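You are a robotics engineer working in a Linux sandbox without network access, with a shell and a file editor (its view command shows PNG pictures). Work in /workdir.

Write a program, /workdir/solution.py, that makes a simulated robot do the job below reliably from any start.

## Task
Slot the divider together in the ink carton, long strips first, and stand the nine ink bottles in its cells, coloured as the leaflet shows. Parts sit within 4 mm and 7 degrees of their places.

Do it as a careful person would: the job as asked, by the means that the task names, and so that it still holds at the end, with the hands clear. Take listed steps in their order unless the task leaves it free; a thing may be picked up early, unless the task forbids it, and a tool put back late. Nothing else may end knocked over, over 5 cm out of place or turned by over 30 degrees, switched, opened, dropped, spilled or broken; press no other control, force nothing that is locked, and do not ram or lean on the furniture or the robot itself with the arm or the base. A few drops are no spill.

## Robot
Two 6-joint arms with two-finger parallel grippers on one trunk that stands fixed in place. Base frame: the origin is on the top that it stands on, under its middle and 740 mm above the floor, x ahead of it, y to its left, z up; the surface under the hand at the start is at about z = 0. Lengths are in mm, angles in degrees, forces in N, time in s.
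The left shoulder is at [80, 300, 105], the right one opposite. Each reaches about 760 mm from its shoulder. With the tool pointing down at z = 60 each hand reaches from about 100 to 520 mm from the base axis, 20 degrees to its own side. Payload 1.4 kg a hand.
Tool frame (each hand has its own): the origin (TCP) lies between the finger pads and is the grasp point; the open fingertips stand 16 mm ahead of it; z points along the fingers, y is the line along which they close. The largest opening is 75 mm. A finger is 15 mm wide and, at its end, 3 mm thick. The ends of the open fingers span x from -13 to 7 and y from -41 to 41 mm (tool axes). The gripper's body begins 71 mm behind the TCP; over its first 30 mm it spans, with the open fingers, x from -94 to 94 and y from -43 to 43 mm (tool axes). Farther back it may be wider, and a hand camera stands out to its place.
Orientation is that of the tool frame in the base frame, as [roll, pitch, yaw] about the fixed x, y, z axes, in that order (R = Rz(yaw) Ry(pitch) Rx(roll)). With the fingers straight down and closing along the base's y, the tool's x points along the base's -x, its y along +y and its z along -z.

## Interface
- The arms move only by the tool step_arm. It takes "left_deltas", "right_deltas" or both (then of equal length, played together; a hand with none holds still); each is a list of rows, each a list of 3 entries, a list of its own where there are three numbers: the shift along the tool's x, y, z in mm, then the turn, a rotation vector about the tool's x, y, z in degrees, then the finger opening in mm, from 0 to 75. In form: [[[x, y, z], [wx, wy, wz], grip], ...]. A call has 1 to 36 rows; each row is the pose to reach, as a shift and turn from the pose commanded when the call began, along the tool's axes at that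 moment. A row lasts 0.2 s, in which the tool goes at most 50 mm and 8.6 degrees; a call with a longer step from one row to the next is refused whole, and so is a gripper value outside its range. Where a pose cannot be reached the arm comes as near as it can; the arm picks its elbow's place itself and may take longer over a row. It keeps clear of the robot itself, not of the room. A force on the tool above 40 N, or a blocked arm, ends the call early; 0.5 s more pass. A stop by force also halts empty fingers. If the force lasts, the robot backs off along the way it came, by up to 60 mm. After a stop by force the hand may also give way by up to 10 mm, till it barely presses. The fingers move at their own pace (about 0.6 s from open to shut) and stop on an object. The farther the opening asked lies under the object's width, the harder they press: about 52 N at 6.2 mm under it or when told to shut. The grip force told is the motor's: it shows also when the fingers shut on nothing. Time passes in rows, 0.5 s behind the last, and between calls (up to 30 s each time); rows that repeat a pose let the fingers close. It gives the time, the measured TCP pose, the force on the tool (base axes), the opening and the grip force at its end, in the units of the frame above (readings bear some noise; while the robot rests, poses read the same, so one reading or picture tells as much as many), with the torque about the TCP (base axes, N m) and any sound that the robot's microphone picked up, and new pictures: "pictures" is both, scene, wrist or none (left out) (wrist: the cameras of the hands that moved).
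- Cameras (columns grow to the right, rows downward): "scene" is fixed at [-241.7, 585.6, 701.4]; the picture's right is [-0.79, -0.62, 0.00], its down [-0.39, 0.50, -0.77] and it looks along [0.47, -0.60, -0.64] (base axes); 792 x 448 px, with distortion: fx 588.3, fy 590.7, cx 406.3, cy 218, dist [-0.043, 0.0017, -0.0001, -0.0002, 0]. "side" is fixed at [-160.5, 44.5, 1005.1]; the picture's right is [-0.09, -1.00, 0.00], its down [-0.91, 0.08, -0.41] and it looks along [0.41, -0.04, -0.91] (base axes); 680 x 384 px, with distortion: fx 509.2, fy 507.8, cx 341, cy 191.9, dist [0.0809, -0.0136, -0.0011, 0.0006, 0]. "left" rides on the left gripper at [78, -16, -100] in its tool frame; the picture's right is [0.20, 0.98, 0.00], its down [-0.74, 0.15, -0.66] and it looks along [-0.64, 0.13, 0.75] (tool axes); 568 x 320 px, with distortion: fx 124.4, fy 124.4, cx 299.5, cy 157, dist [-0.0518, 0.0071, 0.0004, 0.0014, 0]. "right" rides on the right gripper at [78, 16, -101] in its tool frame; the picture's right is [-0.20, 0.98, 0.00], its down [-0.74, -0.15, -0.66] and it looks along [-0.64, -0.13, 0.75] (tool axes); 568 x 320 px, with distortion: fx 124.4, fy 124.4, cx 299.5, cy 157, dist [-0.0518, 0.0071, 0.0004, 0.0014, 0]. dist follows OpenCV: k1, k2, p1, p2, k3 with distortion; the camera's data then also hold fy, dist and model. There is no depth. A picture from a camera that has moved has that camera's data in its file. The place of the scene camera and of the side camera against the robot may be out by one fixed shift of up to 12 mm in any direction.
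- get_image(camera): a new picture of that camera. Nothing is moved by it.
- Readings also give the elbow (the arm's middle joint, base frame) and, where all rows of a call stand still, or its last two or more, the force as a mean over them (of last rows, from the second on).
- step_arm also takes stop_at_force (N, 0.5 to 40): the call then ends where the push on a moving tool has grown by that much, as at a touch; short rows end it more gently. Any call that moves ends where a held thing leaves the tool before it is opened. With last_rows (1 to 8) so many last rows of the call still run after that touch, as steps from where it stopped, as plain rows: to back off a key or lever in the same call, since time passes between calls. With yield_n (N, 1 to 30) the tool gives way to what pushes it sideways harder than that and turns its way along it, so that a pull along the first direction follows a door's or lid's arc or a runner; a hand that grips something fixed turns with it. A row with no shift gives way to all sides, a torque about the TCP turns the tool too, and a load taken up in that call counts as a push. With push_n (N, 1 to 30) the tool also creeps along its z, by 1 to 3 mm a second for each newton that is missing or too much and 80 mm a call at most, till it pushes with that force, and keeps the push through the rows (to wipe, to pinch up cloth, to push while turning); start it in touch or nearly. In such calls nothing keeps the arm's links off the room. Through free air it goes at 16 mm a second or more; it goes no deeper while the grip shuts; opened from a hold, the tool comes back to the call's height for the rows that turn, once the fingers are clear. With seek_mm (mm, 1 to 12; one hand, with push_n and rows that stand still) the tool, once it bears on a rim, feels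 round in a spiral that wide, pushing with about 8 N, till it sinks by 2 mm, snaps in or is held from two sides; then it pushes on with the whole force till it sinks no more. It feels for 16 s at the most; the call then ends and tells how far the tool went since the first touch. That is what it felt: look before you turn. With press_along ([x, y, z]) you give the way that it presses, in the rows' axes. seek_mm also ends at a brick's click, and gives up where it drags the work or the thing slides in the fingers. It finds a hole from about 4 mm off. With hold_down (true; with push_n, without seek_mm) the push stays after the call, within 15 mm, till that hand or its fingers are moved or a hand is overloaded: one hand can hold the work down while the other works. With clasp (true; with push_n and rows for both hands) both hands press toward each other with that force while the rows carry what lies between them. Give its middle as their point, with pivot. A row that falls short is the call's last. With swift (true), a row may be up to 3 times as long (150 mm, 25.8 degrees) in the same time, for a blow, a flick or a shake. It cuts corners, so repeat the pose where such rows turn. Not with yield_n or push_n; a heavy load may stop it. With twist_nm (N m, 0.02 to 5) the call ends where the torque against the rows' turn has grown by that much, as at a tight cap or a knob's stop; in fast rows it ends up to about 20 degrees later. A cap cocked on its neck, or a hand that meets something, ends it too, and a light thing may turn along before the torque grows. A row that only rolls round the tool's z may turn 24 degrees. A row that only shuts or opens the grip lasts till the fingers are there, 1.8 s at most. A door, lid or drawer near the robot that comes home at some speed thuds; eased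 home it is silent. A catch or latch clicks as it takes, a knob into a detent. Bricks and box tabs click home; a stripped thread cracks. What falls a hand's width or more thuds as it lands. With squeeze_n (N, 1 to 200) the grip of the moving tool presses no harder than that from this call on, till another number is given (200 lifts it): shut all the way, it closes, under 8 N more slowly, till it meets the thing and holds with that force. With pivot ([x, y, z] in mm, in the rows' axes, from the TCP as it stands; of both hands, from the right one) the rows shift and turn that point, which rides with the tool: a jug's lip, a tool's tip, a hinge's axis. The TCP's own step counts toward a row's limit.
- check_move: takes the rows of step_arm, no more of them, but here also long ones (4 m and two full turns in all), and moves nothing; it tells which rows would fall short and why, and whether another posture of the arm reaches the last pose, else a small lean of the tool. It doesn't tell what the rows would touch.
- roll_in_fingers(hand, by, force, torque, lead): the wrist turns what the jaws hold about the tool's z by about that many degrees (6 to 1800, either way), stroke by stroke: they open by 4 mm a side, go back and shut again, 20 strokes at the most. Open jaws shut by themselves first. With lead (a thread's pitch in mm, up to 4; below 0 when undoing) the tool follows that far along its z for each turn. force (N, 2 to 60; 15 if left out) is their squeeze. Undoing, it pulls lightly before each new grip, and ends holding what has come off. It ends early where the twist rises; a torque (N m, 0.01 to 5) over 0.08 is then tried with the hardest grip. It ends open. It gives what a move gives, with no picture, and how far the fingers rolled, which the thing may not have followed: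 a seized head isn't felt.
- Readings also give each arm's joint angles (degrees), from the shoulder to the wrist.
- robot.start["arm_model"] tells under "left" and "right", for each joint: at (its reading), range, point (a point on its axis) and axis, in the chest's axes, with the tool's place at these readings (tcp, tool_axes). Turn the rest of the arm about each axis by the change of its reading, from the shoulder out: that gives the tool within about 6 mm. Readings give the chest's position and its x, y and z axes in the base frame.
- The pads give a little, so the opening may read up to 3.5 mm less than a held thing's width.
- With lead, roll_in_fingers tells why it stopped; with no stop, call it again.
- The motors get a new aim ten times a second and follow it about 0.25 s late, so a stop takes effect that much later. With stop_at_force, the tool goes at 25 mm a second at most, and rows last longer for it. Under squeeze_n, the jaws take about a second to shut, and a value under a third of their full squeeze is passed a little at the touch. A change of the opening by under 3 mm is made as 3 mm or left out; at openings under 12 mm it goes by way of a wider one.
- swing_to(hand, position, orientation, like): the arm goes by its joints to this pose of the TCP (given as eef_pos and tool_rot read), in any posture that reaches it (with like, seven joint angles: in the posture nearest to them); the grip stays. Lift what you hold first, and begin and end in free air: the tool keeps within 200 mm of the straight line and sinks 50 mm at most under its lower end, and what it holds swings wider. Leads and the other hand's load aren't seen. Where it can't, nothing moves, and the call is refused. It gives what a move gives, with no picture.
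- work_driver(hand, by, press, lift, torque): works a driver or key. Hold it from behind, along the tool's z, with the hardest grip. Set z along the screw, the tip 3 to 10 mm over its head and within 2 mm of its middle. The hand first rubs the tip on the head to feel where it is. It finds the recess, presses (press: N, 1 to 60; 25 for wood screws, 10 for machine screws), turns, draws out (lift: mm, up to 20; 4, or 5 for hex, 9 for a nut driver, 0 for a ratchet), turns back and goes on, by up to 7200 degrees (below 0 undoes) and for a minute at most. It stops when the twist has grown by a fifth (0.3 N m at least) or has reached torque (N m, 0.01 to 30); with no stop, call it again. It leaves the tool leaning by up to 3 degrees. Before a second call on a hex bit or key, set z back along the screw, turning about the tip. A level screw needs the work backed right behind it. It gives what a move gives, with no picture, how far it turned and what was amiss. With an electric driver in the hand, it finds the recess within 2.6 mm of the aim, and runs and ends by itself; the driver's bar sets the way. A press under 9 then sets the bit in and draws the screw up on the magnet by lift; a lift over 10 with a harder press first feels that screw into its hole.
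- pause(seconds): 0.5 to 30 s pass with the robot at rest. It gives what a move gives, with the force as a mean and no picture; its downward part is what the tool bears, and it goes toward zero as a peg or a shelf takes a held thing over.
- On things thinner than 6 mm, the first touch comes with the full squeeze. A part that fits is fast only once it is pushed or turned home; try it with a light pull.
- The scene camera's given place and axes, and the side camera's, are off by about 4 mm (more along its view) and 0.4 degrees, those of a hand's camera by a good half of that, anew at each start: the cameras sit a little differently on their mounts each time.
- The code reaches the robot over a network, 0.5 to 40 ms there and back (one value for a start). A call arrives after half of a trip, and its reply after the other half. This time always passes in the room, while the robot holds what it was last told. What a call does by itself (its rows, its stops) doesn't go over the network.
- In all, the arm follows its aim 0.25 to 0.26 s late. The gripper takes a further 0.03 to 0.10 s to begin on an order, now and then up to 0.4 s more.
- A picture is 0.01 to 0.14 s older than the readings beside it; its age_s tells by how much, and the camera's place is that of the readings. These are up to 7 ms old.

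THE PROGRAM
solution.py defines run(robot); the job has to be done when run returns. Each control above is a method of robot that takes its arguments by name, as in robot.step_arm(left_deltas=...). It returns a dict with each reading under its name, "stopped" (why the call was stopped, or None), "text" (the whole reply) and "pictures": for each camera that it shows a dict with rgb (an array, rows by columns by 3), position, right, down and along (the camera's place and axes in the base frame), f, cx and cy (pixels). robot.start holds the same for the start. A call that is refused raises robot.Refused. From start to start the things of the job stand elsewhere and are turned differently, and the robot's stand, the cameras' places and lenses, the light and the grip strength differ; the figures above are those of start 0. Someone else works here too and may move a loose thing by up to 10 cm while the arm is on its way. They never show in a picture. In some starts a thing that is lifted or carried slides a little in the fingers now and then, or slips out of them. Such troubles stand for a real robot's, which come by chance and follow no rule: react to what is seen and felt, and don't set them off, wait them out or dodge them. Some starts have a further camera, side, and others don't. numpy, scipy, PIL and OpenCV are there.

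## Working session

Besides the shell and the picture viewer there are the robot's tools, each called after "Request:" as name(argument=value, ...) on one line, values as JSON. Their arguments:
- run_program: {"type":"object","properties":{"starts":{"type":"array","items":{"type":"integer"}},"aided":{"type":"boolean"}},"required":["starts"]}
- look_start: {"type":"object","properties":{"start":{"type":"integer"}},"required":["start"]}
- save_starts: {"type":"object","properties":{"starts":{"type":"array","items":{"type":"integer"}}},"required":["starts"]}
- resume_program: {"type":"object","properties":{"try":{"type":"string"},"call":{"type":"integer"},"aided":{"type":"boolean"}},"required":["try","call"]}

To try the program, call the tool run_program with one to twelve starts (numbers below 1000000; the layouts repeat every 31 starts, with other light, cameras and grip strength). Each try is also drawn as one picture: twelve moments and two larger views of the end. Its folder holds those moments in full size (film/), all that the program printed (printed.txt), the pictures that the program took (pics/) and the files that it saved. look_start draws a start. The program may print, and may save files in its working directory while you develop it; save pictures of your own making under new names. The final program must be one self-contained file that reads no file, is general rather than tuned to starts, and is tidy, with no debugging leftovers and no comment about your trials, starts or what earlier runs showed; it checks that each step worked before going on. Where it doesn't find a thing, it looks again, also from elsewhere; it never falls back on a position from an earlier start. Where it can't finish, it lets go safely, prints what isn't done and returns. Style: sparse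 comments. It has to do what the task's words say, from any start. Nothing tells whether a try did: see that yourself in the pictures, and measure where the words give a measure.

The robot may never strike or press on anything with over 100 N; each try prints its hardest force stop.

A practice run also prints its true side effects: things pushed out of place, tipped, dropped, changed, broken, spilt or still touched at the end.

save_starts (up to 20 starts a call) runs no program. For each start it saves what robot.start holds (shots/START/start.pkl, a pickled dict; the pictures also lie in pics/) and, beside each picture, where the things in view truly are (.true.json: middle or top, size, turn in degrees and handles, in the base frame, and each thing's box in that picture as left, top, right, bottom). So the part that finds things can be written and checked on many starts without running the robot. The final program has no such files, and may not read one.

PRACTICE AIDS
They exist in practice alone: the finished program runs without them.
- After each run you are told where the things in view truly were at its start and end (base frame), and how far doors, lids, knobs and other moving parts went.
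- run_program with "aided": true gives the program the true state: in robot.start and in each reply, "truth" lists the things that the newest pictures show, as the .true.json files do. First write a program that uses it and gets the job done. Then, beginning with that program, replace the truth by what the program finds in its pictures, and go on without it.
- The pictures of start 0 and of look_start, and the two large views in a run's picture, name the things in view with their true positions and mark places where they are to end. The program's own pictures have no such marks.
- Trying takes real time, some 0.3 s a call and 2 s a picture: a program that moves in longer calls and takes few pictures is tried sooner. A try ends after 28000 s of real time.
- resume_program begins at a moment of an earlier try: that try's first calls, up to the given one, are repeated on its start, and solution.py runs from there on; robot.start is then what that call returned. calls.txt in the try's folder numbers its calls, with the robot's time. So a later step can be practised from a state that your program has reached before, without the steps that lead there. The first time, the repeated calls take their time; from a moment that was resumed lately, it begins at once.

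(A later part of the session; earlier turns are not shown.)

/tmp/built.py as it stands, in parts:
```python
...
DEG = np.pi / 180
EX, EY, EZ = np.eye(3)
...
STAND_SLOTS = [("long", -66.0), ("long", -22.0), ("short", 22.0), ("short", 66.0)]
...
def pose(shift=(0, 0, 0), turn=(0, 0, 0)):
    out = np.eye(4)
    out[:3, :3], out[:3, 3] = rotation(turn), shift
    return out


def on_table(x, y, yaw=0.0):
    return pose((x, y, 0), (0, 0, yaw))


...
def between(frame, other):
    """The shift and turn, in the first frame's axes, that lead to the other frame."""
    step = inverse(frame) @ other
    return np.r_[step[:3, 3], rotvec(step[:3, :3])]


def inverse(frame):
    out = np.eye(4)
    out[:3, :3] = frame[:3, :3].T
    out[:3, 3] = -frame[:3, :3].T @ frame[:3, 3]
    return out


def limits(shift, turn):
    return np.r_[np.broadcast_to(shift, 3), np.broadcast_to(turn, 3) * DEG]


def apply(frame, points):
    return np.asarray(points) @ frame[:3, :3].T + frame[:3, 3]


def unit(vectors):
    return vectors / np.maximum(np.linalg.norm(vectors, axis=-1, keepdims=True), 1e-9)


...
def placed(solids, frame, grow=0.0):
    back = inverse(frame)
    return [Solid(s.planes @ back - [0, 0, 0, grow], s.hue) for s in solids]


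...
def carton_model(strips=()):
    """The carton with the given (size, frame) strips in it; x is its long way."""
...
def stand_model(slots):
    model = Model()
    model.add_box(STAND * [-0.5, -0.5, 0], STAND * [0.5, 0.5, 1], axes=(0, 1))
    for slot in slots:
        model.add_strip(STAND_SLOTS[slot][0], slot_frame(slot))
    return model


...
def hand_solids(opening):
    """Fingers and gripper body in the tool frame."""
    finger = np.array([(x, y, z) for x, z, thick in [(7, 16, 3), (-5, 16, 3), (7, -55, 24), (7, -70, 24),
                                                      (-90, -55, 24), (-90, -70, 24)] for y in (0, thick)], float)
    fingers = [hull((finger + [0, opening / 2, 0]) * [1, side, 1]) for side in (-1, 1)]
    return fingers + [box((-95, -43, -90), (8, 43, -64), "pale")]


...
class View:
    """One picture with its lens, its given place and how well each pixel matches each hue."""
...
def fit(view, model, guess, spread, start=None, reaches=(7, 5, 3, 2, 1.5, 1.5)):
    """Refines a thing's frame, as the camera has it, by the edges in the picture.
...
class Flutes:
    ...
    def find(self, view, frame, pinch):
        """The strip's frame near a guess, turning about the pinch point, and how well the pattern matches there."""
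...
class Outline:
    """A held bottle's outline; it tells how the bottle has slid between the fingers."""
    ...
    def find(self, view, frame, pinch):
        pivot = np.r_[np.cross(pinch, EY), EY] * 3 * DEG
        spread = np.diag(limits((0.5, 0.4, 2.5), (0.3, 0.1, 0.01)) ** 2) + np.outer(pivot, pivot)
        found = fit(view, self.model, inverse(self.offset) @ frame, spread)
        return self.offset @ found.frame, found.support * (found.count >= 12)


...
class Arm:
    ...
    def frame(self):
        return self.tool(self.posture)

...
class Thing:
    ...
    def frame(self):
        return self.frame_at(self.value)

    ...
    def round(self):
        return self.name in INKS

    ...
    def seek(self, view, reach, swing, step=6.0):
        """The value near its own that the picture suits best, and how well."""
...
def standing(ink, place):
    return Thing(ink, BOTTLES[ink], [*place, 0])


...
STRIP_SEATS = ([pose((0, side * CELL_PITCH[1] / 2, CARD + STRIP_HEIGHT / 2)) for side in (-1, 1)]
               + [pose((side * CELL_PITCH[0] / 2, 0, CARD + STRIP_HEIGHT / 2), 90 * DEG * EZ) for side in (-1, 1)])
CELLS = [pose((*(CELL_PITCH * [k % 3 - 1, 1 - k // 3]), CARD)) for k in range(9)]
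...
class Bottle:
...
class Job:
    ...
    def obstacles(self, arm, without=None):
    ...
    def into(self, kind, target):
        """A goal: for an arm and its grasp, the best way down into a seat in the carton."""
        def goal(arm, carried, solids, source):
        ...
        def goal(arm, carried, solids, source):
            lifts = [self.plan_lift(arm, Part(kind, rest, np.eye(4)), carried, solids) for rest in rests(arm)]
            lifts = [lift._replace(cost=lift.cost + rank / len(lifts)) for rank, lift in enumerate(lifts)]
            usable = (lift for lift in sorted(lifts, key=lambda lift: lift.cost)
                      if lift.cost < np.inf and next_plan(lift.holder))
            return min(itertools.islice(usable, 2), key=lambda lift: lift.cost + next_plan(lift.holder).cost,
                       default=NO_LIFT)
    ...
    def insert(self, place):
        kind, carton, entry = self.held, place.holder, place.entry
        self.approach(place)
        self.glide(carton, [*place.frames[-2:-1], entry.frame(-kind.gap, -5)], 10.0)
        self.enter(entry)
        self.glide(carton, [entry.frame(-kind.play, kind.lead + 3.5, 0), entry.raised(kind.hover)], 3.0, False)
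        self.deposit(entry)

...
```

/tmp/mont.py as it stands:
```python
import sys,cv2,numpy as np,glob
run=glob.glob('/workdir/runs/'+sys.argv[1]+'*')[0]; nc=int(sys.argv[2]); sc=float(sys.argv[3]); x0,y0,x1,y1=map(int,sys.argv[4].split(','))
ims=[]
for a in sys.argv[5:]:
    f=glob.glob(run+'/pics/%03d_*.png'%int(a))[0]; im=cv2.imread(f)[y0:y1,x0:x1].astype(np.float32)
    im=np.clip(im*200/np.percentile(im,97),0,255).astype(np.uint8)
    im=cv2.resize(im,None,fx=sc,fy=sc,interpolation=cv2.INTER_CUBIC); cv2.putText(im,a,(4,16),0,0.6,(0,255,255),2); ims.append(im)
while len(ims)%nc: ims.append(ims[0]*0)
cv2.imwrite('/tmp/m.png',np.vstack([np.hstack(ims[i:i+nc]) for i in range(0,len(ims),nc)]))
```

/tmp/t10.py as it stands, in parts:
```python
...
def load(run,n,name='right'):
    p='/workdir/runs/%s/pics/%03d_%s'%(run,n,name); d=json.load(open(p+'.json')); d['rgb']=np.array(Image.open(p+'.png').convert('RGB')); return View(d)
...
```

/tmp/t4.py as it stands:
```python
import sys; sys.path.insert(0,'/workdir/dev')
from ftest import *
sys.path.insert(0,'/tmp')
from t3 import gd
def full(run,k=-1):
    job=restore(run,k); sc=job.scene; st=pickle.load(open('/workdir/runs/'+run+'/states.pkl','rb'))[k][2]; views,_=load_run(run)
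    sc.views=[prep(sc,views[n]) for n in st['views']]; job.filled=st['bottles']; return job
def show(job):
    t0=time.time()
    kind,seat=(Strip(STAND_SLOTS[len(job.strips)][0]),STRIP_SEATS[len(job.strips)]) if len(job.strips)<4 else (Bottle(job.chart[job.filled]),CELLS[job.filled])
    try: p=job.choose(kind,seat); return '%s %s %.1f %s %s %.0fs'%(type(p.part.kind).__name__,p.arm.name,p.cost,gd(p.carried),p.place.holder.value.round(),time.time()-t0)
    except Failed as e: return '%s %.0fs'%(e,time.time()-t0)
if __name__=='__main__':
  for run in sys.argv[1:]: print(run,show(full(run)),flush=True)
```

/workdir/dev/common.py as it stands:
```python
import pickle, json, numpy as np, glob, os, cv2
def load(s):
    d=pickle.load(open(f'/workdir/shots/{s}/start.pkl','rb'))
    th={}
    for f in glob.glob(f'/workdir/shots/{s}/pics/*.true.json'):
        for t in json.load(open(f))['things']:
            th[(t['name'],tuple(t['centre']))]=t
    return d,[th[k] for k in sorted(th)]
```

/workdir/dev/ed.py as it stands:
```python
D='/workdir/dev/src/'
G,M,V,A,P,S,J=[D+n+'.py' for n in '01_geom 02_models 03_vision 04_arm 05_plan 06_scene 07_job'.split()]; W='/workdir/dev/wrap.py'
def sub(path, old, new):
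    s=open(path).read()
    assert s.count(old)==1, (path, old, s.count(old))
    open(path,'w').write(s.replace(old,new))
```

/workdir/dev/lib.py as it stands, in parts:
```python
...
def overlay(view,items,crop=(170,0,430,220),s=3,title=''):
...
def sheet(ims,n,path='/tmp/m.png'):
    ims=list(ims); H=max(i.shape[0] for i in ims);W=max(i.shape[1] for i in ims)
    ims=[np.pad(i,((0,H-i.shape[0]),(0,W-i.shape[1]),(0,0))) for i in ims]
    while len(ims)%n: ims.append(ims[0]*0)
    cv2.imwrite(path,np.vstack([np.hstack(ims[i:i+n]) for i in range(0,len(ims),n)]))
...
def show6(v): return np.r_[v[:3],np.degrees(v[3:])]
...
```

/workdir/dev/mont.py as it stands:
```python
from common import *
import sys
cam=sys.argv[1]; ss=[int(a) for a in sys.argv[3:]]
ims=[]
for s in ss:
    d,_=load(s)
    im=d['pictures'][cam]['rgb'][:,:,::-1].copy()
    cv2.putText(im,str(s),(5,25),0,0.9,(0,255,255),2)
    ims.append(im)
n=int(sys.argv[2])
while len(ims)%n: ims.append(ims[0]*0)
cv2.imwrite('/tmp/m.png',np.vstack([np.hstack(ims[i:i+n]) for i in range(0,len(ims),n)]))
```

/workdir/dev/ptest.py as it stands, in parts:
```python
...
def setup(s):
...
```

View /tmp/m.png

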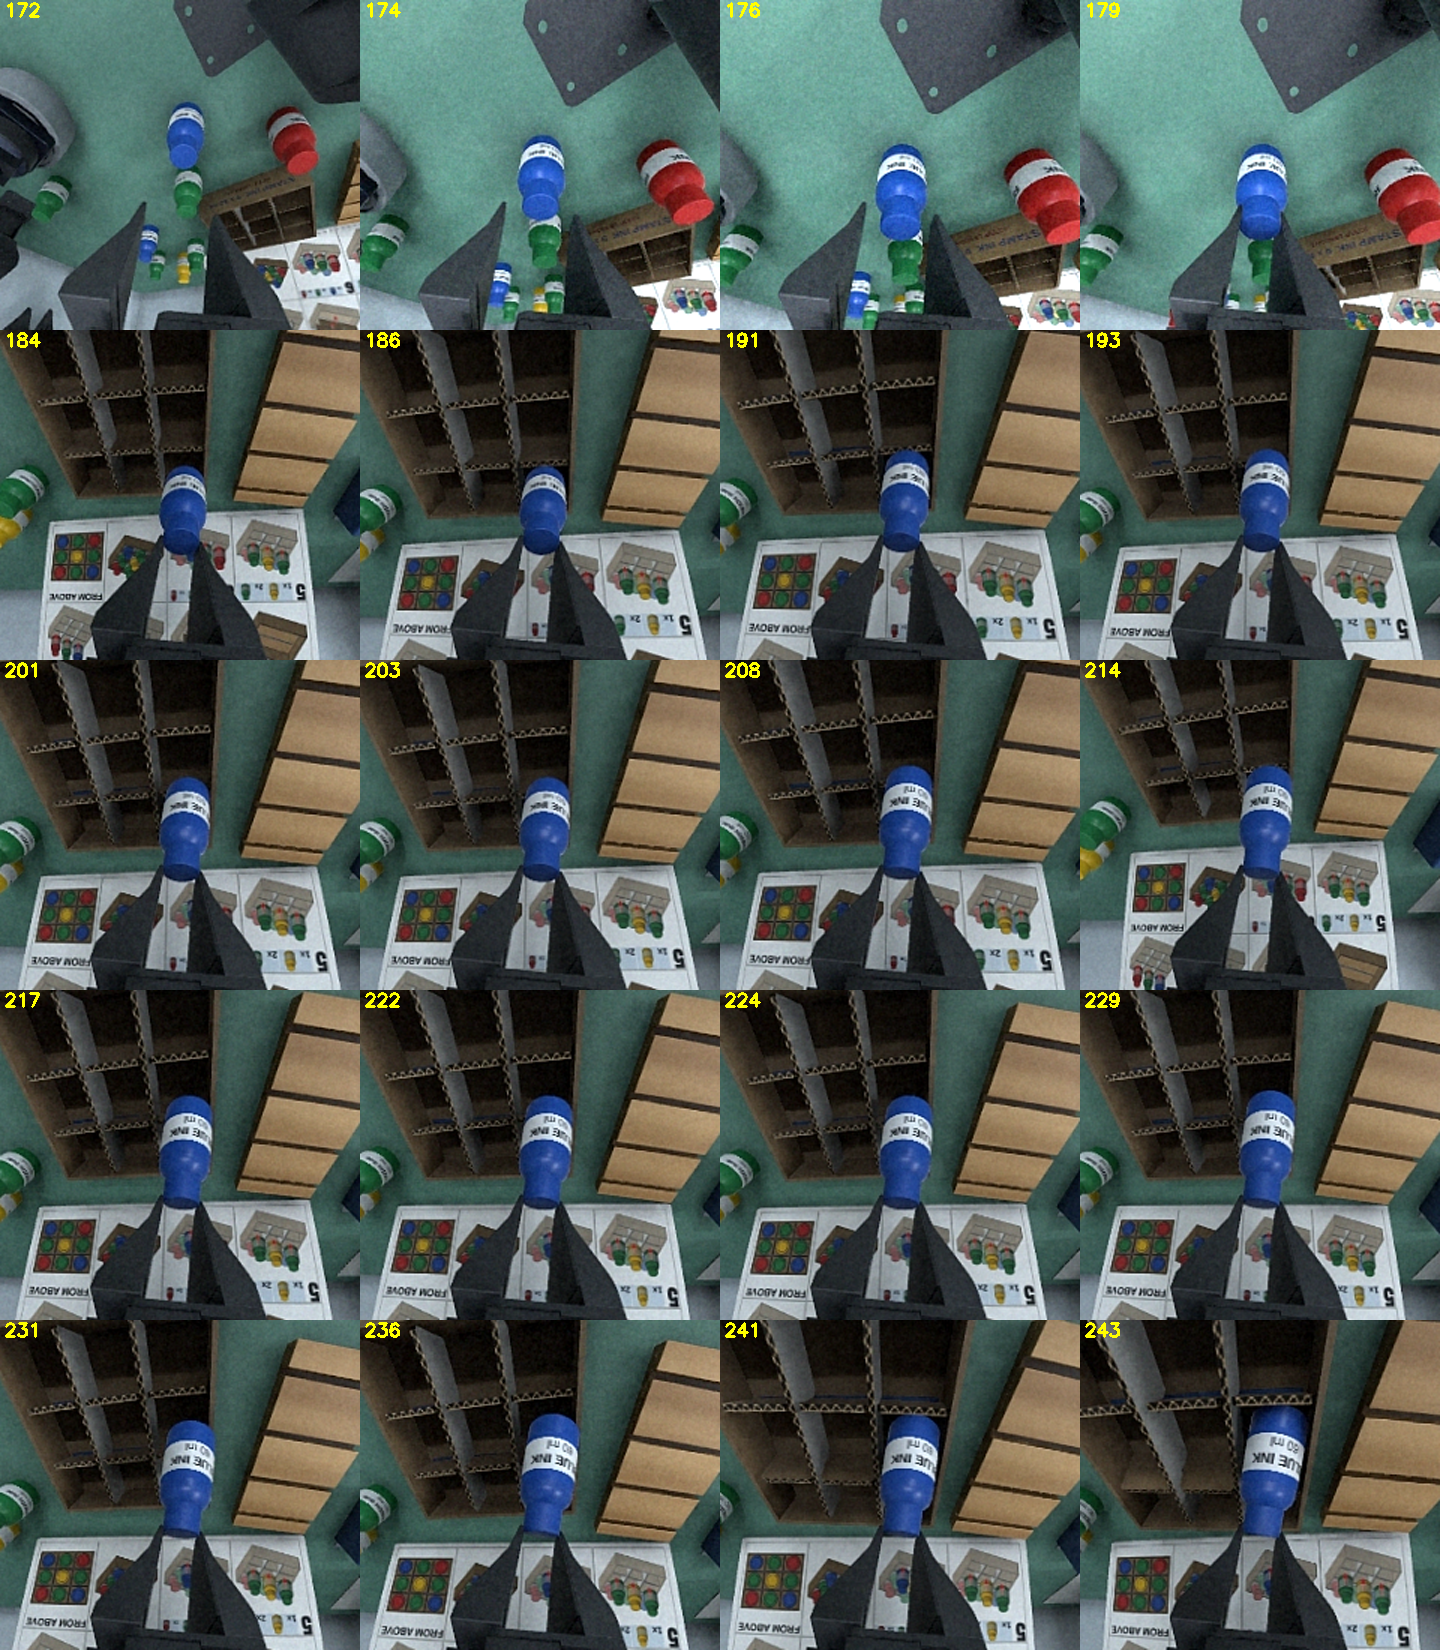

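```bash
cd /workdir/dev; cat /tmp/u3.py; echo -----; cat /tmp/t8.py; echo ----; cat lib.py; ls; ls /workdir/shots | tr '\n' ' '
```

```text
from ptest import *
def d2(p):
    c=inverse(p.carried); r=between(p.part.seat,p.pick.frames[0]); rock=np.degrees(np.arcsin((inverse(p.part.seat)@p.pick.frames[0])[1,2]))
    return '%s t%.0f x%.0f r%.0f/%.1f'%(p.arm.name[0],np.degrees(np.arctan2(c[0,2],-c[2,2])),c[0,3],rock,p.cost)
if __name__=='__main__':
 for seed in map(int,sys.argv[1].split(',')):
  for s in map(int,sys.argv[2:]) if sys.argv[2:] else range(31):
    rng=np.random.default_rng(seed*100+s); job=setup(s); sc=job.scene; t0=time.time()
    for a in sc.arms: a.value=rng.normal(size=6)*np.radians([1.5,2,2,2.5,2,2])
    if seed<0 or seed==99:
        for a in sc.arms: a.value[3]=-5*DEG
    sc.leaflet=pose(np.r_[rng.normal(size=2)*8,0])@sc.leaflet
    row=[]
    for (size,_),seat in zip(STAND_SLOTS,STRIP_SEATS):
        try: p=job.choose(Strip(size),seat); row.append(d2(p)); job.arm=p.arm
        except Failed: row.append('NONE/99')
        job.slots.pop(0); sc.stand.model=stand_model(job.slots); job.strips.append((size,seat)); sc.carton.model=carton_model(job.strips)
    print(seed,s,' | '.join(row),'%.0fs'%(time.time()-t0),flush=True)
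-----
import sys; sys.path.insert(0,'/tmp')
from t4 import *
for a in sys.argv[1:]:
    run,k=a.split(':'); print(a,show(full(run,int(k))),flush=True)
----
import glob,sys
SRC='\n'.join(open(f).read().rstrip('\n')+'\n' for f in sorted(glob.glob('/workdir/dev/src/[0-9]*.py')))
open('/tmp/built.py','w').write(SRC)
exec(compile(SRC,'/tmp/built.py','exec'),globals())
np.set_printoptions(suppress=True,linewidth=200,precision=2)
def overlay(view,items,crop=(170,0,430,220),s=3,title=''):
    x0,y0,x1,y1=crop
    im=view.rgb[y0:y1,x0:x1,::-1]; im=np.clip(im*min(3,220/np.percentile(im,99.5)),0,255).astype(np.uint8)
    im=cv2.resize(im,None,fx=s,fy=s,interpolation=cv2.INTER_CUBIC)
    for model,frame in items:
        mk=sort_edges(view,model,frame)
        if not len(mk.points): continue
        o,w=find_edges(view,mk,1.5)
        for u,k,oo,ww in zip(mk.pixels,mk.kinds,o,w):
            c=(0,0,255) if ww==0 else (255,0,255) if abs(oo)>0.8 else [(0,255,255),(255,255,0),(0,255,0),(255,255,255)][k]
            cv2.circle(im,(int(((u[0]-x0+.5)*s-.5)*16),int(((u[1]-y0+.5)*s-.5)*16)),16,c,-1,cv2.LINE_AA,4)
    cv2.putText(im,title,(3,14),0,0.5,(255,255,255),1)
    return im
def sheet(ims,n,path='/tmp/m.png'):
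    ims=list(ims); H=max(i.shape[0] for i in ims);W=max(i.shape[1] for i in ims)
    ims=[np.pad(i,((0,H-i.shape[0]),(0,W-i.shape[1]),(0,0))) for i in ims]
    while len(ims)%n: ims.append(ims[0]*0)
    cv2.imwrite(path,np.vstack([np.hstack(ims[i:i+n]) for i in range(0,len(ims),n)]))
def pose_of(r,h):
    T=np.eye(4); T[:3,:3]=Rotation.from_euler('xyz',r[h+'_tool_rot'],degrees=True).as_matrix(); T[:3,3]=r[h+'_eef_pos']; return T
def show6(v): return np.r_[v[:3],np.degrees(v[3:])]
LOG=[]
def DEBUG(*a): print(*a)
def yaw_of(frame): return np.arctan2(frame[1, 0], frame[0, 0])
D.pkl
__pycache__
bias.py
bias2.py
brief.py
build.py
cal.py
common.py
diag.py
ed.py
errs.py
exp.py
ftest.py
kin.py
lagfit.py
leaf.pkl
lib.py
mk.sh
mont.py
mv.py
pics.py
plan_test.py
probe.py
ptest.py
ptest2.py
see.py
show.py
slides.py
sol_v1.py
sol_wrap.py
solution_v2.py
src
src_bak1
src_bak2
src_bak3
src_bak4
src_bak5
src_bak6
src_bak7
src_bak8
src_bak9
sum2.py
surv.py
tools_summary.py
topview.py
tr.py
vis0.py
wrap.py
z.py
z2.py
0 1 10 100 1000 1001 1002 1003 101 102 103 104 105 106 107 11 12 13 14 15 16 17 18 19 2 20 21 22 23 24 25 26 27 28 29 3 30 31 4 5 50000 50001 50002 6 62 7 8 9 900000 900001 93 
```

```bash
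cd /workdir/dev; python /tmp/mont.py 033_start254 4 3.5 255,70,350,170 176 179 184 186 191 193 201 208; cat /workdir/runs/033_start254/pics/179_left.json
```

```text
{"position": [36.5, 220.8, 161.5], "right": [0.5691, 0.8201, -0.059], "down": [0.5395, -0.3184, 0.7796], "along": [0.6205, -0.4755, -0.6236], "f": 124.4, "cx": 299.5, "cy": 157.0, "fy": 124.4, "dist": [-0.0518, 0.0071, 0.0004, 0.0014, 0], "model": "radial", "age_s": 0.014}
```

View /tmp/m.png

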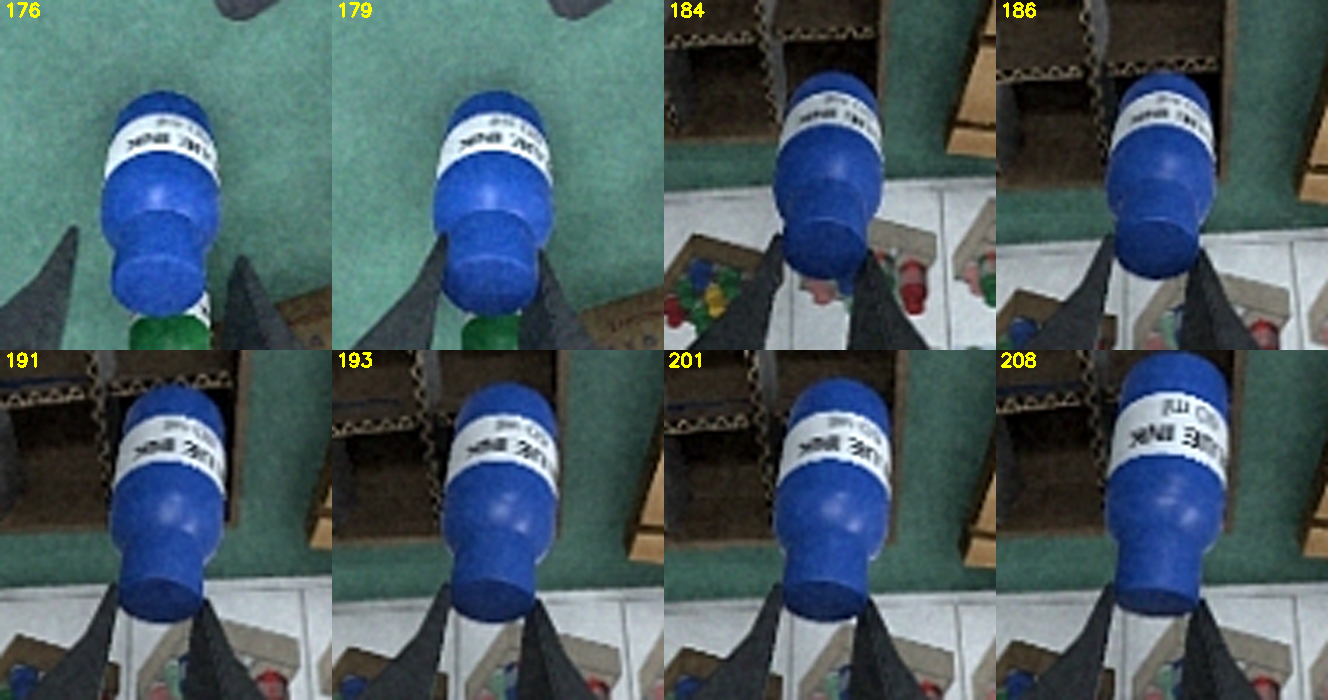

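```bash
cd /workdir/dev; cat ptest.py; cat slides.py; cat > /tmp/v1.py <<'E'
from lib import *
import json,glob
from PIL import Image
def pic(run,n):
    f=glob.glob('/workdir/runs/%s/pics/%03d_*.png'%(run,n))[0]; d=json.load(open(f[:-3]+'json')); d['rgb']=np.asarray(Image.open(f).convert('RGB')); return View(d)
if __name__=='__main__':
    R='033_start254'; v=pic(R,176); kind=Bottle('blue')
    th=standing('blue',(116,160)); val,s=th.seek(v,40,0); print(val,s)
    f=fit(v,kind.model,inverse(v.frame)@on_table(*val),np.diag(limits(10,(4,4,.01))**2)); print(f.support,f.count)
    mount=inverse(View(dict(rgb=v.rgb,f=1,cx=0,cy=0,position=[78,-16,-100],right=[0.20,0.98,0],down=[-0.74,0.15,-0.66],along=[-0.64,0.13,0.75])).frame)
    fr=f.frame; c=inverse(mount)@fr
    # yaw so that y is the closing line
    a=np.arctan2(c[1,0],c[1,1]); fr=fr@pose(turn=-a*EZ); c=inverse(mount)@fr; print(c.round(2)); print('tcp in bottle',inverse(c)[:3,3])
    hand=placed(hand_solids(27),mount,2.0)
    v=pic(R,179); v.in_front=hand; tr=Outline(v,kind,fr); ims=[]
    for n in (179,184,186,191,193,201,208,214):
        v=pic(R,n); v.in_front=hand
        f2,m=tr.find(v,fr,apply(inverse(c),8*EZ)); print(n,'%.2f'%m,show6(between(fr,f2)))
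        ims.append(overlay(v,[(kind.model,f2)],(255,70,350,170),3.5,str(n)))
        if m>0.55: fr=f2; c=inverse(mount)@fr
    sheet(ims,4)
E
PYTHONPATH=.:$PYTHONPATH python /tmp/v1.py
```

```text
from lib import *
from common import load
import types,time,sys,pickle
leaf=pickle.load(open('leaf.pkl','rb'))
def setup(s):
    d,t=load(s); job=Job(types.SimpleNamespace(start=d)); sc=job.scene
    c=[x for x in t if x['name']=='ink carton'][0]; sc.carton=Thing('carton',carton_model(),(*c['centre'][:2],c['yaw']*DEG))
    L=[x for x in t if 'long' in x['name']]; Sh=[x for x in t if 'short' in x['name']]
    a=np.mean([x['centre'] for x in L],0); b=np.mean([x['centre'] for x in Sh],0)
    sc.stand=Thing('stand',stand_model(range(4)),(*((a+b)/2)[:2],np.arctan2(*(b-a)[1::-1])-np.pi/2))
    sc.things=[sc.carton,sc.stand]+[Thing(k:=x['name'].split()[0],BOTTLES[k],(*x['centre'][:2],0)) for x in t if 'bottle' in x['name']]
    sc.leaflet=leaf[s%31][0]; job.chart='blue green red green yellow green red green blue'.split()
    return job
def desc(p): return '%s%2.0f%s/%.1f'%(p.arm.name[0],np.degrees(np.arccos(-p.carried[2,2])),'*' if p.place.entry.angle>14*DEG else '',p.cost)
if __name__=='__main__':
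  for s in map(int,sys.argv[1:]):
    job=setup(s); sc=job.scene; t0=time.time(); row=[]
    for (size,_),seat in zip(STAND_SLOTS,STRIP_SEATS):
        try: p=job.choose(Strip(size),seat); row.append(desc(p)); job.arm=p.arm
        except Failed: row.append('NONE')
        job.slots.pop(0); sc.stand.model=stand_model(job.slots); job.strips.append((size,seat)); sc.carton.model=carton_model(job.strips)
    for ink,cell in zip(job.chart,CELLS):
        try: p=job.choose(Bottle(ink),cell); row.append(desc(p)); job.arm=p.arm; sc.things.remove(p.part.holder)
        except Failed: row.append('NONE')
        sc.carton.contents+=placed(BOTTLE_BULK,cell)
    if 'NONE' in row or max(float(r.split('/')[1]) for r in row)>6: print(s,' '.join(row),'%.0fs'%(time.time()-t0),flush=True)
def restore(run,k):
    s=int(run.split('start')[1]); st=pickle.load(open('/workdir/runs/'+run+'/states.pkl','rb'))[k][2]
    job=setup(s%31); sc=job.scene
    for a,(v,m,j,p) in zip(sc.arms,st['arms']): a.value,a.mount,a.joints,a.play=v,m,j,p
    sc.things=[]
    for name,v,score in st['things']:
        t={'carton':sc.carton,'stand':sc.stand}.get(name) or (standing(name,v[:2]) if len(v)==3 else Fallen(name,v[:2],*v[2:])); t.value=v; t.score=score; sc.things.append(t)
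    sc.leaflet=st['leaflet']; job.slots=st['slots']; sc.stand.model=stand_model(job.slots)
    job.strips=[(s,f) for (s,_),f in zip(STAND_SLOTS,STRIP_SEATS)][:st['strips']]; sc.carton.model=carton_model(job.strips)
    for c,ink in zip(CELLS[:st['bottles']],job.chart): sc.carton.contents+=[x._replace(hue=ink) for x in placed(BOTTLE_BULK,c)]
    return job
import sys,glob,re
for pre in sys.argv[1:]:
  for d in sorted(glob.glob('/workdir/runs/'+pre+'*')):
    try: L=open(d+'/trace.txt').read().split('\n')
    except: continue
    out=[];kind=None;k=0;n={'s':0,'b':0}
    for l in L:
        if 'PLAN' in l: kind=l.split()[2]; k=0
        m=re.search(r'held (\S+) (\S+) (\S+) (\S+) (\S+) (\S+) (\S+) w',l)
        if m and kind:
            v=list(map(float,m.groups())); k+=1
            if k==1: n['s' if kind in('long','short') else 'b']+=1
            if v[0]>0.55 and max(abs(x) for x in v[1:])>2.2: out.append('%s@%d(%.0f,%.0f,%.0f°)'%(kind[:3],k,v[1],v[3],v[5]))
        if 'STOPPED' in l and 'left the tool' in l: out.append('DROP %s@%d'%(kind,k))
    print(d.split('/')[-1],n['s'],n['b'],' '.join(out))
[111.44 162.64   0.  ] 0.9376066105425879
1.0 51
[[-0.99  0.   -0.17 15.82]
 [ 0.    1.    0.   -0.26]
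 [ 0.17  0.   -0.99 73.73]
 [ 0.    0.    0.    1.  ]]
tcp in bottle [ 2.88 -0.01 75.35]
179 0.98 [-0.21  0.13 -0.06 -0.    0.13  0.  ]
184 0.32 [-6.14  0.02 -3.08 -0.    5.02 -0.  ]
186 0.34 [-5.64  0.02 -3.91 -0.    4.55  0.  ]
191 0.00 [ 7.93  0.06  1.4   0.   -6.56 -0.  ]
193 0.00 [ 7.88  0.02  1.33  0.   -6.51  0.  ]
201 0.00 [ 6.51 -0.    1.2   0.   -5.39 -0.  ]
208 0.00 [ 4.33 -0.03  0.9  -0.   -3.58  0.  ]
214 0.00 [ 4.21 -0.01  0.87 -0.   -3.48  0.  ]
```

```bash
cd /workdir/dev; python slides.py 024 025 026 027 028 029 030 031 032 | awk 'NF>3' | cut -c1-260; echo; for d in /workdir/runs/02[4-9]* /workdir/runs/03[0-2]*; do [ -f $d/trace.txt ] && awk -v d=$(basename $d) '/PLAN/{k=$3} / held /{n++; if($5<0.6){b++; s=s" "k":"$3":"$5}} END{if(b) print d,n,b,s}' $d/trace.txt; done | cut -c1-300
```

```text
025_start212 4 13 lon@2(0,-3,-1°) DROP blue@1 DROP blue@1
025_start213 4 10 sho@2(-1,-3,0°) sho@3(1,-4,-2°) DROP green@1 gre@6(-4,2,3°)
025_start214 2 0 lon@2(-0,-6,-0°)
025_start215 4 15 sho@2(1,-4,-2°) gre@4(2,-0,-2°) DROP red@1 DROP red@1 DROP red@1 gre@1(1,-3,-1°) blu@1(0,-2,-0°)
025_start216 4 12 gre@1(1,-2,-1°) DROP green@1 red@1(1,-4,-1°)
025_start217 4 9 gre@1(1,-3,-1°) yel@1(0,-2,-0°) gre@1(2,-3,-1°)
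025_start218 4 10 gre@1(1,-3,-1°) red@2(-4,-0,3°) DROP yellow@1 gre@1(1,-3,-1°) gre@2(-2,-9,1°)
025_start220 2 0 lon@2(0,-3,-1°)
025_start221 4 10 DROP red@1 red@1(2,3,-1°)
025_start222 4 6 blu@1(1,-3,-1°) gre@1(2,-3,-2°) red@1(1,-2,-1°) DROP green@1
025_start223 4 11 gre@6(-3,2,2°) DROP red@2 red@1(-0,-5,-0°)
026_start214 4 13 lon@2(-0,-9,-2°) DROP red@1 DROP red@1 gre@6(-2,1,2°)
026_start219 4 12 DROP red@1
026_start220 4 11 DROP blue@1 gre@1(1,-2,-1°) DROP red@1 red@3(1,-3,-1°) gre@1(2,-0,-2°)
026_start222 4 10 gre@1(2,-2,-2°) gre@1(2,-0,-2°) DROP green@1
026_start224 4 11 blu@24(-3,1,2°) blu@2(2,-0,-2°) gre@1(2,-2,-2°) red@1(3,1,-2°)
026_start225 4 9 blu@1(1,-2,-1°) gre@1(1,-2,-1°) gre@6(-2,1,2°) red@1(1,-3,-1°) gre@6(-3,1,2°)
026_start226 4 9 gre@1(1,-2,-1°) gre@6(2,-0,-2°) gre@1(1,-2,-1°)
026_start227 4 9 DROP green@1 DROP green@1 DROP green@1
029_start214 4 5 lon@2(0,-4,-1°) lon@2(-0,-4,0°) sho@2(-0,-3,-0°) blu@2(1,-3,-1°) gre@6(-3,2,2°) DROP green@1
029_start220 4 13 DROP blue@1 DROP blue@1
029_start222 4 12 DROP red@1 gre@1(-0,-3,-0°) blu@1(1,-2,-1°)
029_start224 4 11 red@1(1,-3,-1°) yel@1(2,-3,-1°) gre@1(2,-2,-2°) DROP green@1
029_start227 4 9 sho@2(-0,-4,0°) gre@6(-3,2,2°) gre@1(2,-2,-1°) blu@1(1,-2,-1°)
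030_start214 4 11 lon@3(0,-5,-1°) DROP green@1 gre@19(-1,-3,1°)
030_start221 4 11 DROP red@1 gre@1(1,-2,-1°)
030_start228 4 9 gre@1(1,-2,-1°) yel@1(0,-2,-0°) DROP green@2 blu@1(2,-2,-2°) blu@2(2,-3,-1°)
030_start229 4 9 gre@1(2,-3,-1°) yel@1(1,-3,-1°) DROP yellow@9
030_start230 4 9 blu@1(1,-2,-1°) gre@1(1,-3,-1°) gre@6(-3,1,2°) gre@1(1,-3,-1°) yel@1(0,-6,-1°) gre@1(2,-3,-2°) gre@1(3,0,-3°)
030_start231 4 12 blu@1(1,-3,-1°) blu@12(4,-1,-3°) gre@2(0,-4,-1°) DROP green@1 gre@6(-3,1,2°)
030_start232 4 11 sho@2(1,-3,-2°) blu@5(2,-4,-2°) red@2(-0,-3,-0°) red@12(3,-0,-2°) gre@1(1,-2,-1°) yel@2(1,-3,-1°) DROP green@1
030_start233 4 0 sho@2(-6,-6,-2°) sho@6(1,-2,8°) sho@7(-4,-8,-1°) sho@8(2,3,4°) sho@9(-1,-7,-3°) sho@10(-1,3,1°) sho@11(3,4,1°)
030_start234 4 13 lon@5(2,-9,2°) DROP blue@1 blu@2(-0,-3,0°) gre@1(2,-3,-2°) gre@1(1,-2,-1°) DROP red@1 gre@1(0,-4,-1°)
030_start235 4 9 DROP blue@11
031_start214 4 11 DROP green@1 gre@2(-0,-2,0°)
031_start228 4 11 DROP blue@1 blu@6(-3,1,2°) gre@1(1,-3,-1°) red@6(2,-1,-2°) DROP red@15 red@16(-0,-5,-0°) yel@1(0,-3,-1°) gre@1(1,-2,-1°) gre@1(1,-3,-1°)
031_start230 4 9 blu@1(1,-2,-1°) gre@1(1,-2,-1°) gre@1(1,-2,-1°) gre@1(3,-1,-2°)
031_start233 4 11 DROP green@1 gre@1(1,-2,-1°)
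031_start236 4 10 lon@3(1,-3,-2°) sho@2(0,-4,-1°) DROP red@1 gre@1(2,-3,-1°) blu@1(0,-2,-1°)
031_start237 4 9 gre@1(1,-3,-1°) red@1(1,-3,-1°) gre@1(1,-3,-1°) yel@1(-0,-2,-0°) gre@1(1,-2,-1°) gre@1(2,-1,-2°) gre@2(-1,-2,0°) blu@13(0,-3,-0°)
031_start238 4 9 gre@7(2,0,-2°)
031_start47 4 11 blu@1(2,-2,-2°) gre@1(1,-3,-1°) DROP green@1 gre@1(2,-3,-1°)
032_start214 4 11 lon@2(-0,-4,-1°) blu@2(0,-2,-1°) DROP yellow@1 yel@6(2,-0,-2°) gre@9(-2,-4,1°)
032_start237 4 9 lon@2(-1,-3,0°) gre@16(-3,-0,2°) yel@1(0,-2,-1°)
032_start239 4 11 blu@1(0,-3,-0°) red@1(0,-3,-1°) gre@6(3,-2,-2°) red@1(1,-2,-1°) DROP green@1 blu@1(0,-3,-0°)
032_start240 4 9 blu@1(1,-2,-1°)
032_start241 4 9 gre@1(-0,-3,-0°)
032_start242 4 13 sho@7(6,-4,0°) gre@2(-2,-2,1°) DROP red@1 gre@1(2,-3,-2°) gre@2(-1,-5,0°) gre@6(2,-1,-2°) DROP yellow@1 gre@2(0,-5,-0°) DROP red@1 gre@1(1,-3,-1°)
032_start243 4 9 gre@6(-2,0,2°)
032_start244 4 9 gre@1(1,-3,-1°) gre@6(-3,2,2°) gre@6(-3,2,2°)
032_start245 4 9 gre@1(0,-3,-0°) yel@16(-3,-1,2°) DROP green@19 blu@1(1,-2,-1°)
032_start246 4 9 sho@7(6,0,2°) sho@9(-1,-0,3°) gre@10(-3,-1,2°)

025_start212 92 9  blue:110:0.00 blue:136:0.00 blue:137:0.00 green:157:0.00 red:167:0.00 yellow:187:0.00 green:196:0.58 green:217:0.00 blue:227:0.00
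025_start215 97 10  green:81:0.57 yellow:111:0.00 red:165:0.53 red:178:0.00 red:195:0.00 red:212:0.00 red:213:0.00 green:231:0.56 green:232:0.54 green:233:0.00
025_start216 91 7  green:78:0.57 green:79:0.00 green:138:0.00 green:139:0.00 yellow:161:0.00 green:171:0.57 green:191:0.00
025_start217 82 3  yellow:110:0.57 green:120:0.00 red:138:0.00
025_start218 86 3  green:81:0.00 yellow:130:0.00 green:140:0.00
025_start221 89 9  blue:72:0.00 green:102:0.00 yellow:112:0.00 green:124:0.00 red:150:0.00 red:151:0.00 red:152:0.00 green:162:0.00 blue:172:0.00
025_start222 62 1  yellow:130:0.00
025_start223 88 7  red:97:0.00 red:108:0.00 green:120:0.00 yellow:130:0.00 green:140:0.00 green:160:0.00 blue:170:0.00
026_start214 123 9  green:177:0.00 green:178:0.00 green:179:0.00 green:180:0.00 green:181:0.00 green:182:0.00 green:208:0.00 blue:224:0.00 blue:225:0.00
026_start219 106 3  blue:81:0.00 red:183:0.00 red:184:0.00
026_start220 105 14  green:129:0.00 green:130:0.00 green:131:0.00 green:132:0.00 green:133:0.00 green:134:0.00 yellow:144:0.00 yellow:145:0.00 red:189:0.00 red:190:0.00 red:191:0.00 red:192:0.00 green:202:0.00 green:203:0.00
026_start222 94 3  green:84:0.00 green:86:0.57 yellow:163:0.57
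026_start224 124 4  blue:86:0.00 yellow:166:0.55 yellow:170:0.00 green:181:0.00
026_start226 106 12  green:83:0.56 green:84:0.59 green:85:0.52 yellow:117:0.55 yellow:118:0.54 yellow:119:0.00 green:134:0.00 red:148:0.52 green:158:0.59 green:159:0.57 green:162:0.57 green:163:0.58
029_start214 59 2  green:135:0.00 green:136:0.00
029_start220 113 15  green:112:0.00 green:113:0.00 yellow:124:0.00 yellow:125:0.00 green:137:0.00 green:138:0.00 green:139:0.00 green:141:0.00 red:153:0.00 green:164:0.00 green:165:0.00 blue:222:0.00 blue:223:0.00 blue:224:0.00 blue:225:0.00
029_start222 124 3  yellow:158:0.55 green:205:0.00 green:207:0.00
029_start224 146 9  yellow:154:0.00 green:172:0.00 red:183:0.00 red:184:0.00 green:225:0.00 green:226:0.00 green:244:0.57 green:245:0.00 green:248:0.00
030_start214 123 6  red:103:0.00 green:124:0.00 green:125:0.00 green:204:0.54 green:205:0.00 blue:219:0.00
030_start221 110 20  red:102:0.00 red:103:0.00 green:127:0.00 green:128:0.00 yellow:143:0.00 yellow:145:0.00 green:156:0.00 green:157:0.00 green:158:0.00 green:159:0.00 green:160:0.00 green:161:0.00 red:173:0.00 red:175:0.00 red:176:0.00 green:188:0.00 blue:199:0.00 blue:200:0.00 blue:202:0.00 blue:
030_start228 116 8  yellow:126:0.00 yellow:127:0.00 yellow:128:0.00 yellow:129:0.00 yellow:130:0.00 yellow:131:0.00 yellow:132:0.00 blue:194:0.00
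030_start229 103 16  green:106:0.00 green:107:0.00 yellow:118:0.00 yellow:119:0.00 yellow:121:0.00 yellow:122:0.00 green:133:0.00 green:134:0.00 green:135:0.00 green:136:0.00 green:161:0.00 green:162:0.00 blue:173:0.00 blue:174:0.00 blue:176:0.00 blue:177:0.00
030_start230 100 13  green:111:0.00 yellow:125:0.00 yellow:126:0.00 yellow:128:0.00 yellow:129:0.00 green:142:0.00 green:143:0.00 green:144:0.00 red:156:0.00 green:167:0.00 green:168:0.00 blue:179:0.00 blue:180:0.00
030_start231 134 5  blue:72:0.00 green:177:0.00 green:178:0.00 green:219:0.50 green:220:0.00
030_start232 122 9  yellow:134:0.58 yellow:137:0.54 green:177:0.59 green:180:0.00 green:181:0.57 green:182:0.00 green:208:0.50 green:209:0.50 green:211:0.00
030_start234 115 26  green:123:0.00 green:124:0.00 green:126:0.00 green:127:0.00 yellow:138:0.00 yellow:139:0.00 yellow:141:0.00 yellow:142:0.00 green:153:0.00 green:154:0.00 green:155:0.00 green:156:0.00 green:157:0.00 green:158:0.00 red:186:0.00 red:187:0.00 green:210:0.57 green:211:0.00 green:212
030_start235 120 7  yellow:136:0.00 yellow:137:0.00 yellow:138:0.00 yellow:140:0.00 green:154:0.00 green:181:0.59 green:185:0.58
031_start214 106 13  red:95:0.00 green:119:0.00 green:120:0.00 green:138:0.00 green:139:0.00 yellow:149:0.00 yellow:150:0.00 green:161:0.00 green:163:0.00 green:164:0.00 blue:219:0.00 blue:220:0.00 blue:221:0.00
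031_start228 126 10  blue:80:0.00 blue:81:0.00 yellow:158:0.56 yellow:159:0.00 yellow:160:0.00 green:170:0.00 green:171:0.00 red:184:0.00 green:196:0.00 green:197:0.00
031_start230 103 10  red:97:0.00 yellow:118:0.00 yellow:119:0.00 green:130:0.00 red:141:0.00 red:143:0.00 red:145:0.00 green:163:0.00 green:164:0.00 blue:174:0.00
031_start233 106 19  green:99:0.00 green:100:0.00 green:101:0.00 green:102:0.00 yellow:112:0.00 yellow:113:0.00 yellow:114:0.00 yellow:115:0.00 green:125:0.00 green:126:0.00 green:128:0.00 red:138:0.00 red:139:0.00 red:140:0.00 red:141:0.00 green:177:0.00 green:178:0.00 green:188:0.00 green:189:0.00
031_start236 110 3  red:124:0.00 red:125:0.00 yellow:156:0.57
031_start237 127 13  red:99:0.00 green:112:0.00 green:117:0.00 green:118:0.00 yellow:128:0.54 yellow:129:0.00 yellow:130:0.00 yellow:131:0.00 green:144:0.00 green:145:0.00 red:158:0.57 green:173:0.57 green:176:0.00
031_start238 101 16  green:108:0.00 yellow:119:0.00 green:129:0.00 green:130:0.00 green:131:0.00 green:132:0.00 green:133:0.00 green:134:0.00 red:144:0.00 red:145:0.00 red:150:0.00 red:151:0.00 green:161:0.00 green:162:0.00 blue:172:0.00 blue:173:0.00
031_start47 104 15  green:99:0.00 green:100:0.00 yellow:110:0.00 yellow:111:0.00 yellow:112:0.00 yellow:113:0.00 green:139:0.00 green:140:0.00 green:150:0.00 green:151:0.00 red:162:0.00 green:172:0.00 green:173:0.00 green:174:0.00 green:175:0.00
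032_start214 114 10  yellow:144:0.00 yellow:153:0.00 yellow:154:0.00 green:164:0.00 green:165:0.00 green:170:0.00 green:171:0.00 green:193:0.57 blue:213:0.00 blue:214:0.00
032_start237 122 9  yellow:137:0.00 green:148:0.00 green:153:0.00 green:154:0.00 green:161:0.00 green:162:0.00 green:187:0.00 green:188:0.55 green:189:0.00
032_start239 110 4  red:93:0.00 red:95:0.00 green:140:0.00 blue:204:0.00
032_start240 108 3  green:102:0.00 yellow:115:0.58 yellow:121:0.00
032_start241 103 18  green:81:0.00 green:82:0.00 green:103:0.00 green:104:0.00 yellow:114:0.00 yellow:115:0.00 yellow:116:0.00 yellow:117:0.00 green:137:0.00 green:138:0.00 red:157:0.00 green:172:0.58 green:173:0.00 green:174:0.00 green:179:0.00 green:180:0.00 blue:190:0.00 blue:191:0.00
032_start242 114 19  green:126:0.00 green:127:0.00 green:128:0.00 green:129:0.00 yellow:155:0.00 yellow:156:0.00 green:166:0.00 green:167:0.00 green:168:0.00 green:169:0.00 green:170:0.00 green:171:0.00 red:204:0.00 green:214:0.00 green:215:0.00 green:220:0.00 green:221:0.00 blue:231:0.00 blue:232:0
032_start243 107 9  green:116:0.00 green:118:0.00 yellow:129:0.00 green:163:0.00 green:164:0.00 blue:180:0.00 blue:181:0.00 blue:182:0.00 blue:183:0.00
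032_start245 137 17  yellow:119:0.00 yellow:121:0.00 yellow:123:0.00 yellow:130:0.00 yellow:147:0.00 yellow:148:0.00 green:158:0.00 green:159:0.00 green:160:0.00 green:161:0.00 green:162:0.00 green:163:0.00 green:178:0.00 green:179:0.00 green:209:0.59 blue:227:0.00 blue:228:0.00
032_start246 111 13  green:77:0.00 green:78:0.00 green:83:0.00 green:84:0.00 yellow:128:0.00 yellow:129:0.00 yellow:130:0.00 yellow:131:0.00 yellow:136:0.00 yellow:137:0.00 green:177:0.58 green:179:0.00 green:180:0.00
```

```bash
cd /workdir/dev; cat > /tmp/v2.py <<'E'
from ptest import *
def ready(s):
    job=setup(s); sc=job.scene
    job.slots=[]; sc.stand.model=stand_model([]); job.strips=[(s_,f) for (s_,_),f in zip(STAND_SLOTS,STRIP_SEATS)]; sc.carton.model=carton_model(job.strips)
    sc.spots=lambda arm:[]
    return job
def best_cell(job,cell):
    kind=Bottle('blue'); goal=job.into(kind,cell); out=[]
    for arm in job.scene.arms:
        solids=job.obstacles(arm)
        o=[(c+goal(arm,car,solids,None).cost,np.degrees(np.arctan2(inverse(car)[0,2],-car[2,2]))) for c,car in kind.grasps]
        out.append(min(o))
    return out
if __name__=='__main__':
    job=ready(7); sc=job.scene; print(sc.carton.value*[1,1,1/DEG], [a.points[0] for a in sc.arms], np.degrees(sc.arms[1].limits))
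    for v in [(229,-291,22),(220,-289,19),(210,-289,19),(240,-291,22),(250,-291,22)]:
        sc.carton.value=np.array(v)*[1,1,DEG]
        print(v,[(k,(sc.carton.frame@CELLS[k])[:2,3].round(),np.round(best_cell(job,CELLS[k]),1).tolist()) for k in (0,3,6)])
E
PYTHONPATH=.:$PYTHONPATH python /tmp/v2.py; ls /workdir/runs | grep -E "start(7|38|69|100|224|255)$"
```

```text
[ 229. -291.   22.] [array([ 60. , 300. ,  64.2]), array([  60. , -300. ,   64.2])] [[-148.  173.]
 [ -88.  118.]
 [   2.  175.]
 [ -88.   88.]
 [   2.  178.]
 [-118.  118.]]
(229, -291, 22) [(0, array([ 162., -267.]), [[9.3, 50.0], [4.7, 0.0]]), (3, array([ 180., -311.]), [[inf, -12.0], [4.5, 12.0]]), (6, array([ 197., -354.]), [[inf, -12.0], [1.7, 12.0]])]
(220, -289, 19) [(0, array([ 155., -262.]), [[6.8, 50.0], [15.3, 6.0]]), (3, array([ 170., -306.]), [[inf, -12.0], [7.2, 0.0]]), (6, array([ 185., -351.]), [[inf, -12.0], [2.1, 6.0]])]
(210, -289, 19) [(0, array([ 145., -262.]), [[inf, -12.0], [inf, -12.0]]), (3, array([ 160., -306.]), [[inf, -12.0], [inf, -12.0]]), (6, array([ 175., -351.]), [[inf, -12.0], [2.8, 6.0]])]
(240, -291, 22) [(0, array([ 173., -267.]), [[3.9, 50.0], [3.6, 0.0]]), (3, array([ 191., -311.]), [[inf, -12.0], [2.9, 12.0]]), (6, array([ 208., -354.]), [[inf, -12.0], [1.3, 12.0]])]
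(250, -291, 22) [(0, array([ 183., -267.]), [[3.8, 50.0], [2.9, 6.0]]), (3, array([ 201., -311.]), [[inf, -12.0], [2.3, 12.0]]), (6, array([ 218., -354.]), [[inf, -12.0], [1.2, 12.0]])]
013_start7
017_start7
018_start7
020_start38
026_start224
028_start7
029_start224
033_start255
```

```bash
cd /workdir/dev; cat > /tmp/v3.py <<'E'
import sys; sys.path.insert(0,'/tmp')
from v2 import *
for s in map(int,sys.argv[1].split(',')):
    job=ready(s); sc=job.scene; v0=sc.carton.value.copy(); t0=time.time()
    sc.things=[sc.carton,sc.stand]
    arm=min(sc.arms,key=lambda a:np.linalg.norm(a.points[0,:2]-v0[:2])); u=unit(v0[:2]-arm.points[0,:2]); row=[]
    for d in (-25,-12,0,12,25):
        sc.carton.value=v0+np.r_[u*d,0]
        row.append(max(min(c for c,_ in best_cell(job,CELLS[k])) for k in (0,2,6,8)))
    print(s,v0[:2],'r %.0f'%np.linalg.norm(v0[:2]-arm.points[0,:2]),np.round(row,1),'%.0fs'%(time.time()-t0),flush=True)
E
export PYTHONPATH=.:$PYTHONPATH OMP_NUM_THREADS=1 OPENBLAS_NUM_THREADS=1; (python /tmp/v3.py $(seq -s, 0 15) > /tmp/a.txt & python /tmp/v3.py $(seq -s, 16 30) > /tmp/b.txt; wait); cat /tmp/a.txt /tmp/b.txt; cat ed.py; grep -n "DEV" src/*.py | cut -c1-150
```

```text
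Still running in the background as job /tmp/bash_jobs.1000/436e83c0618f (pid 4325).
```

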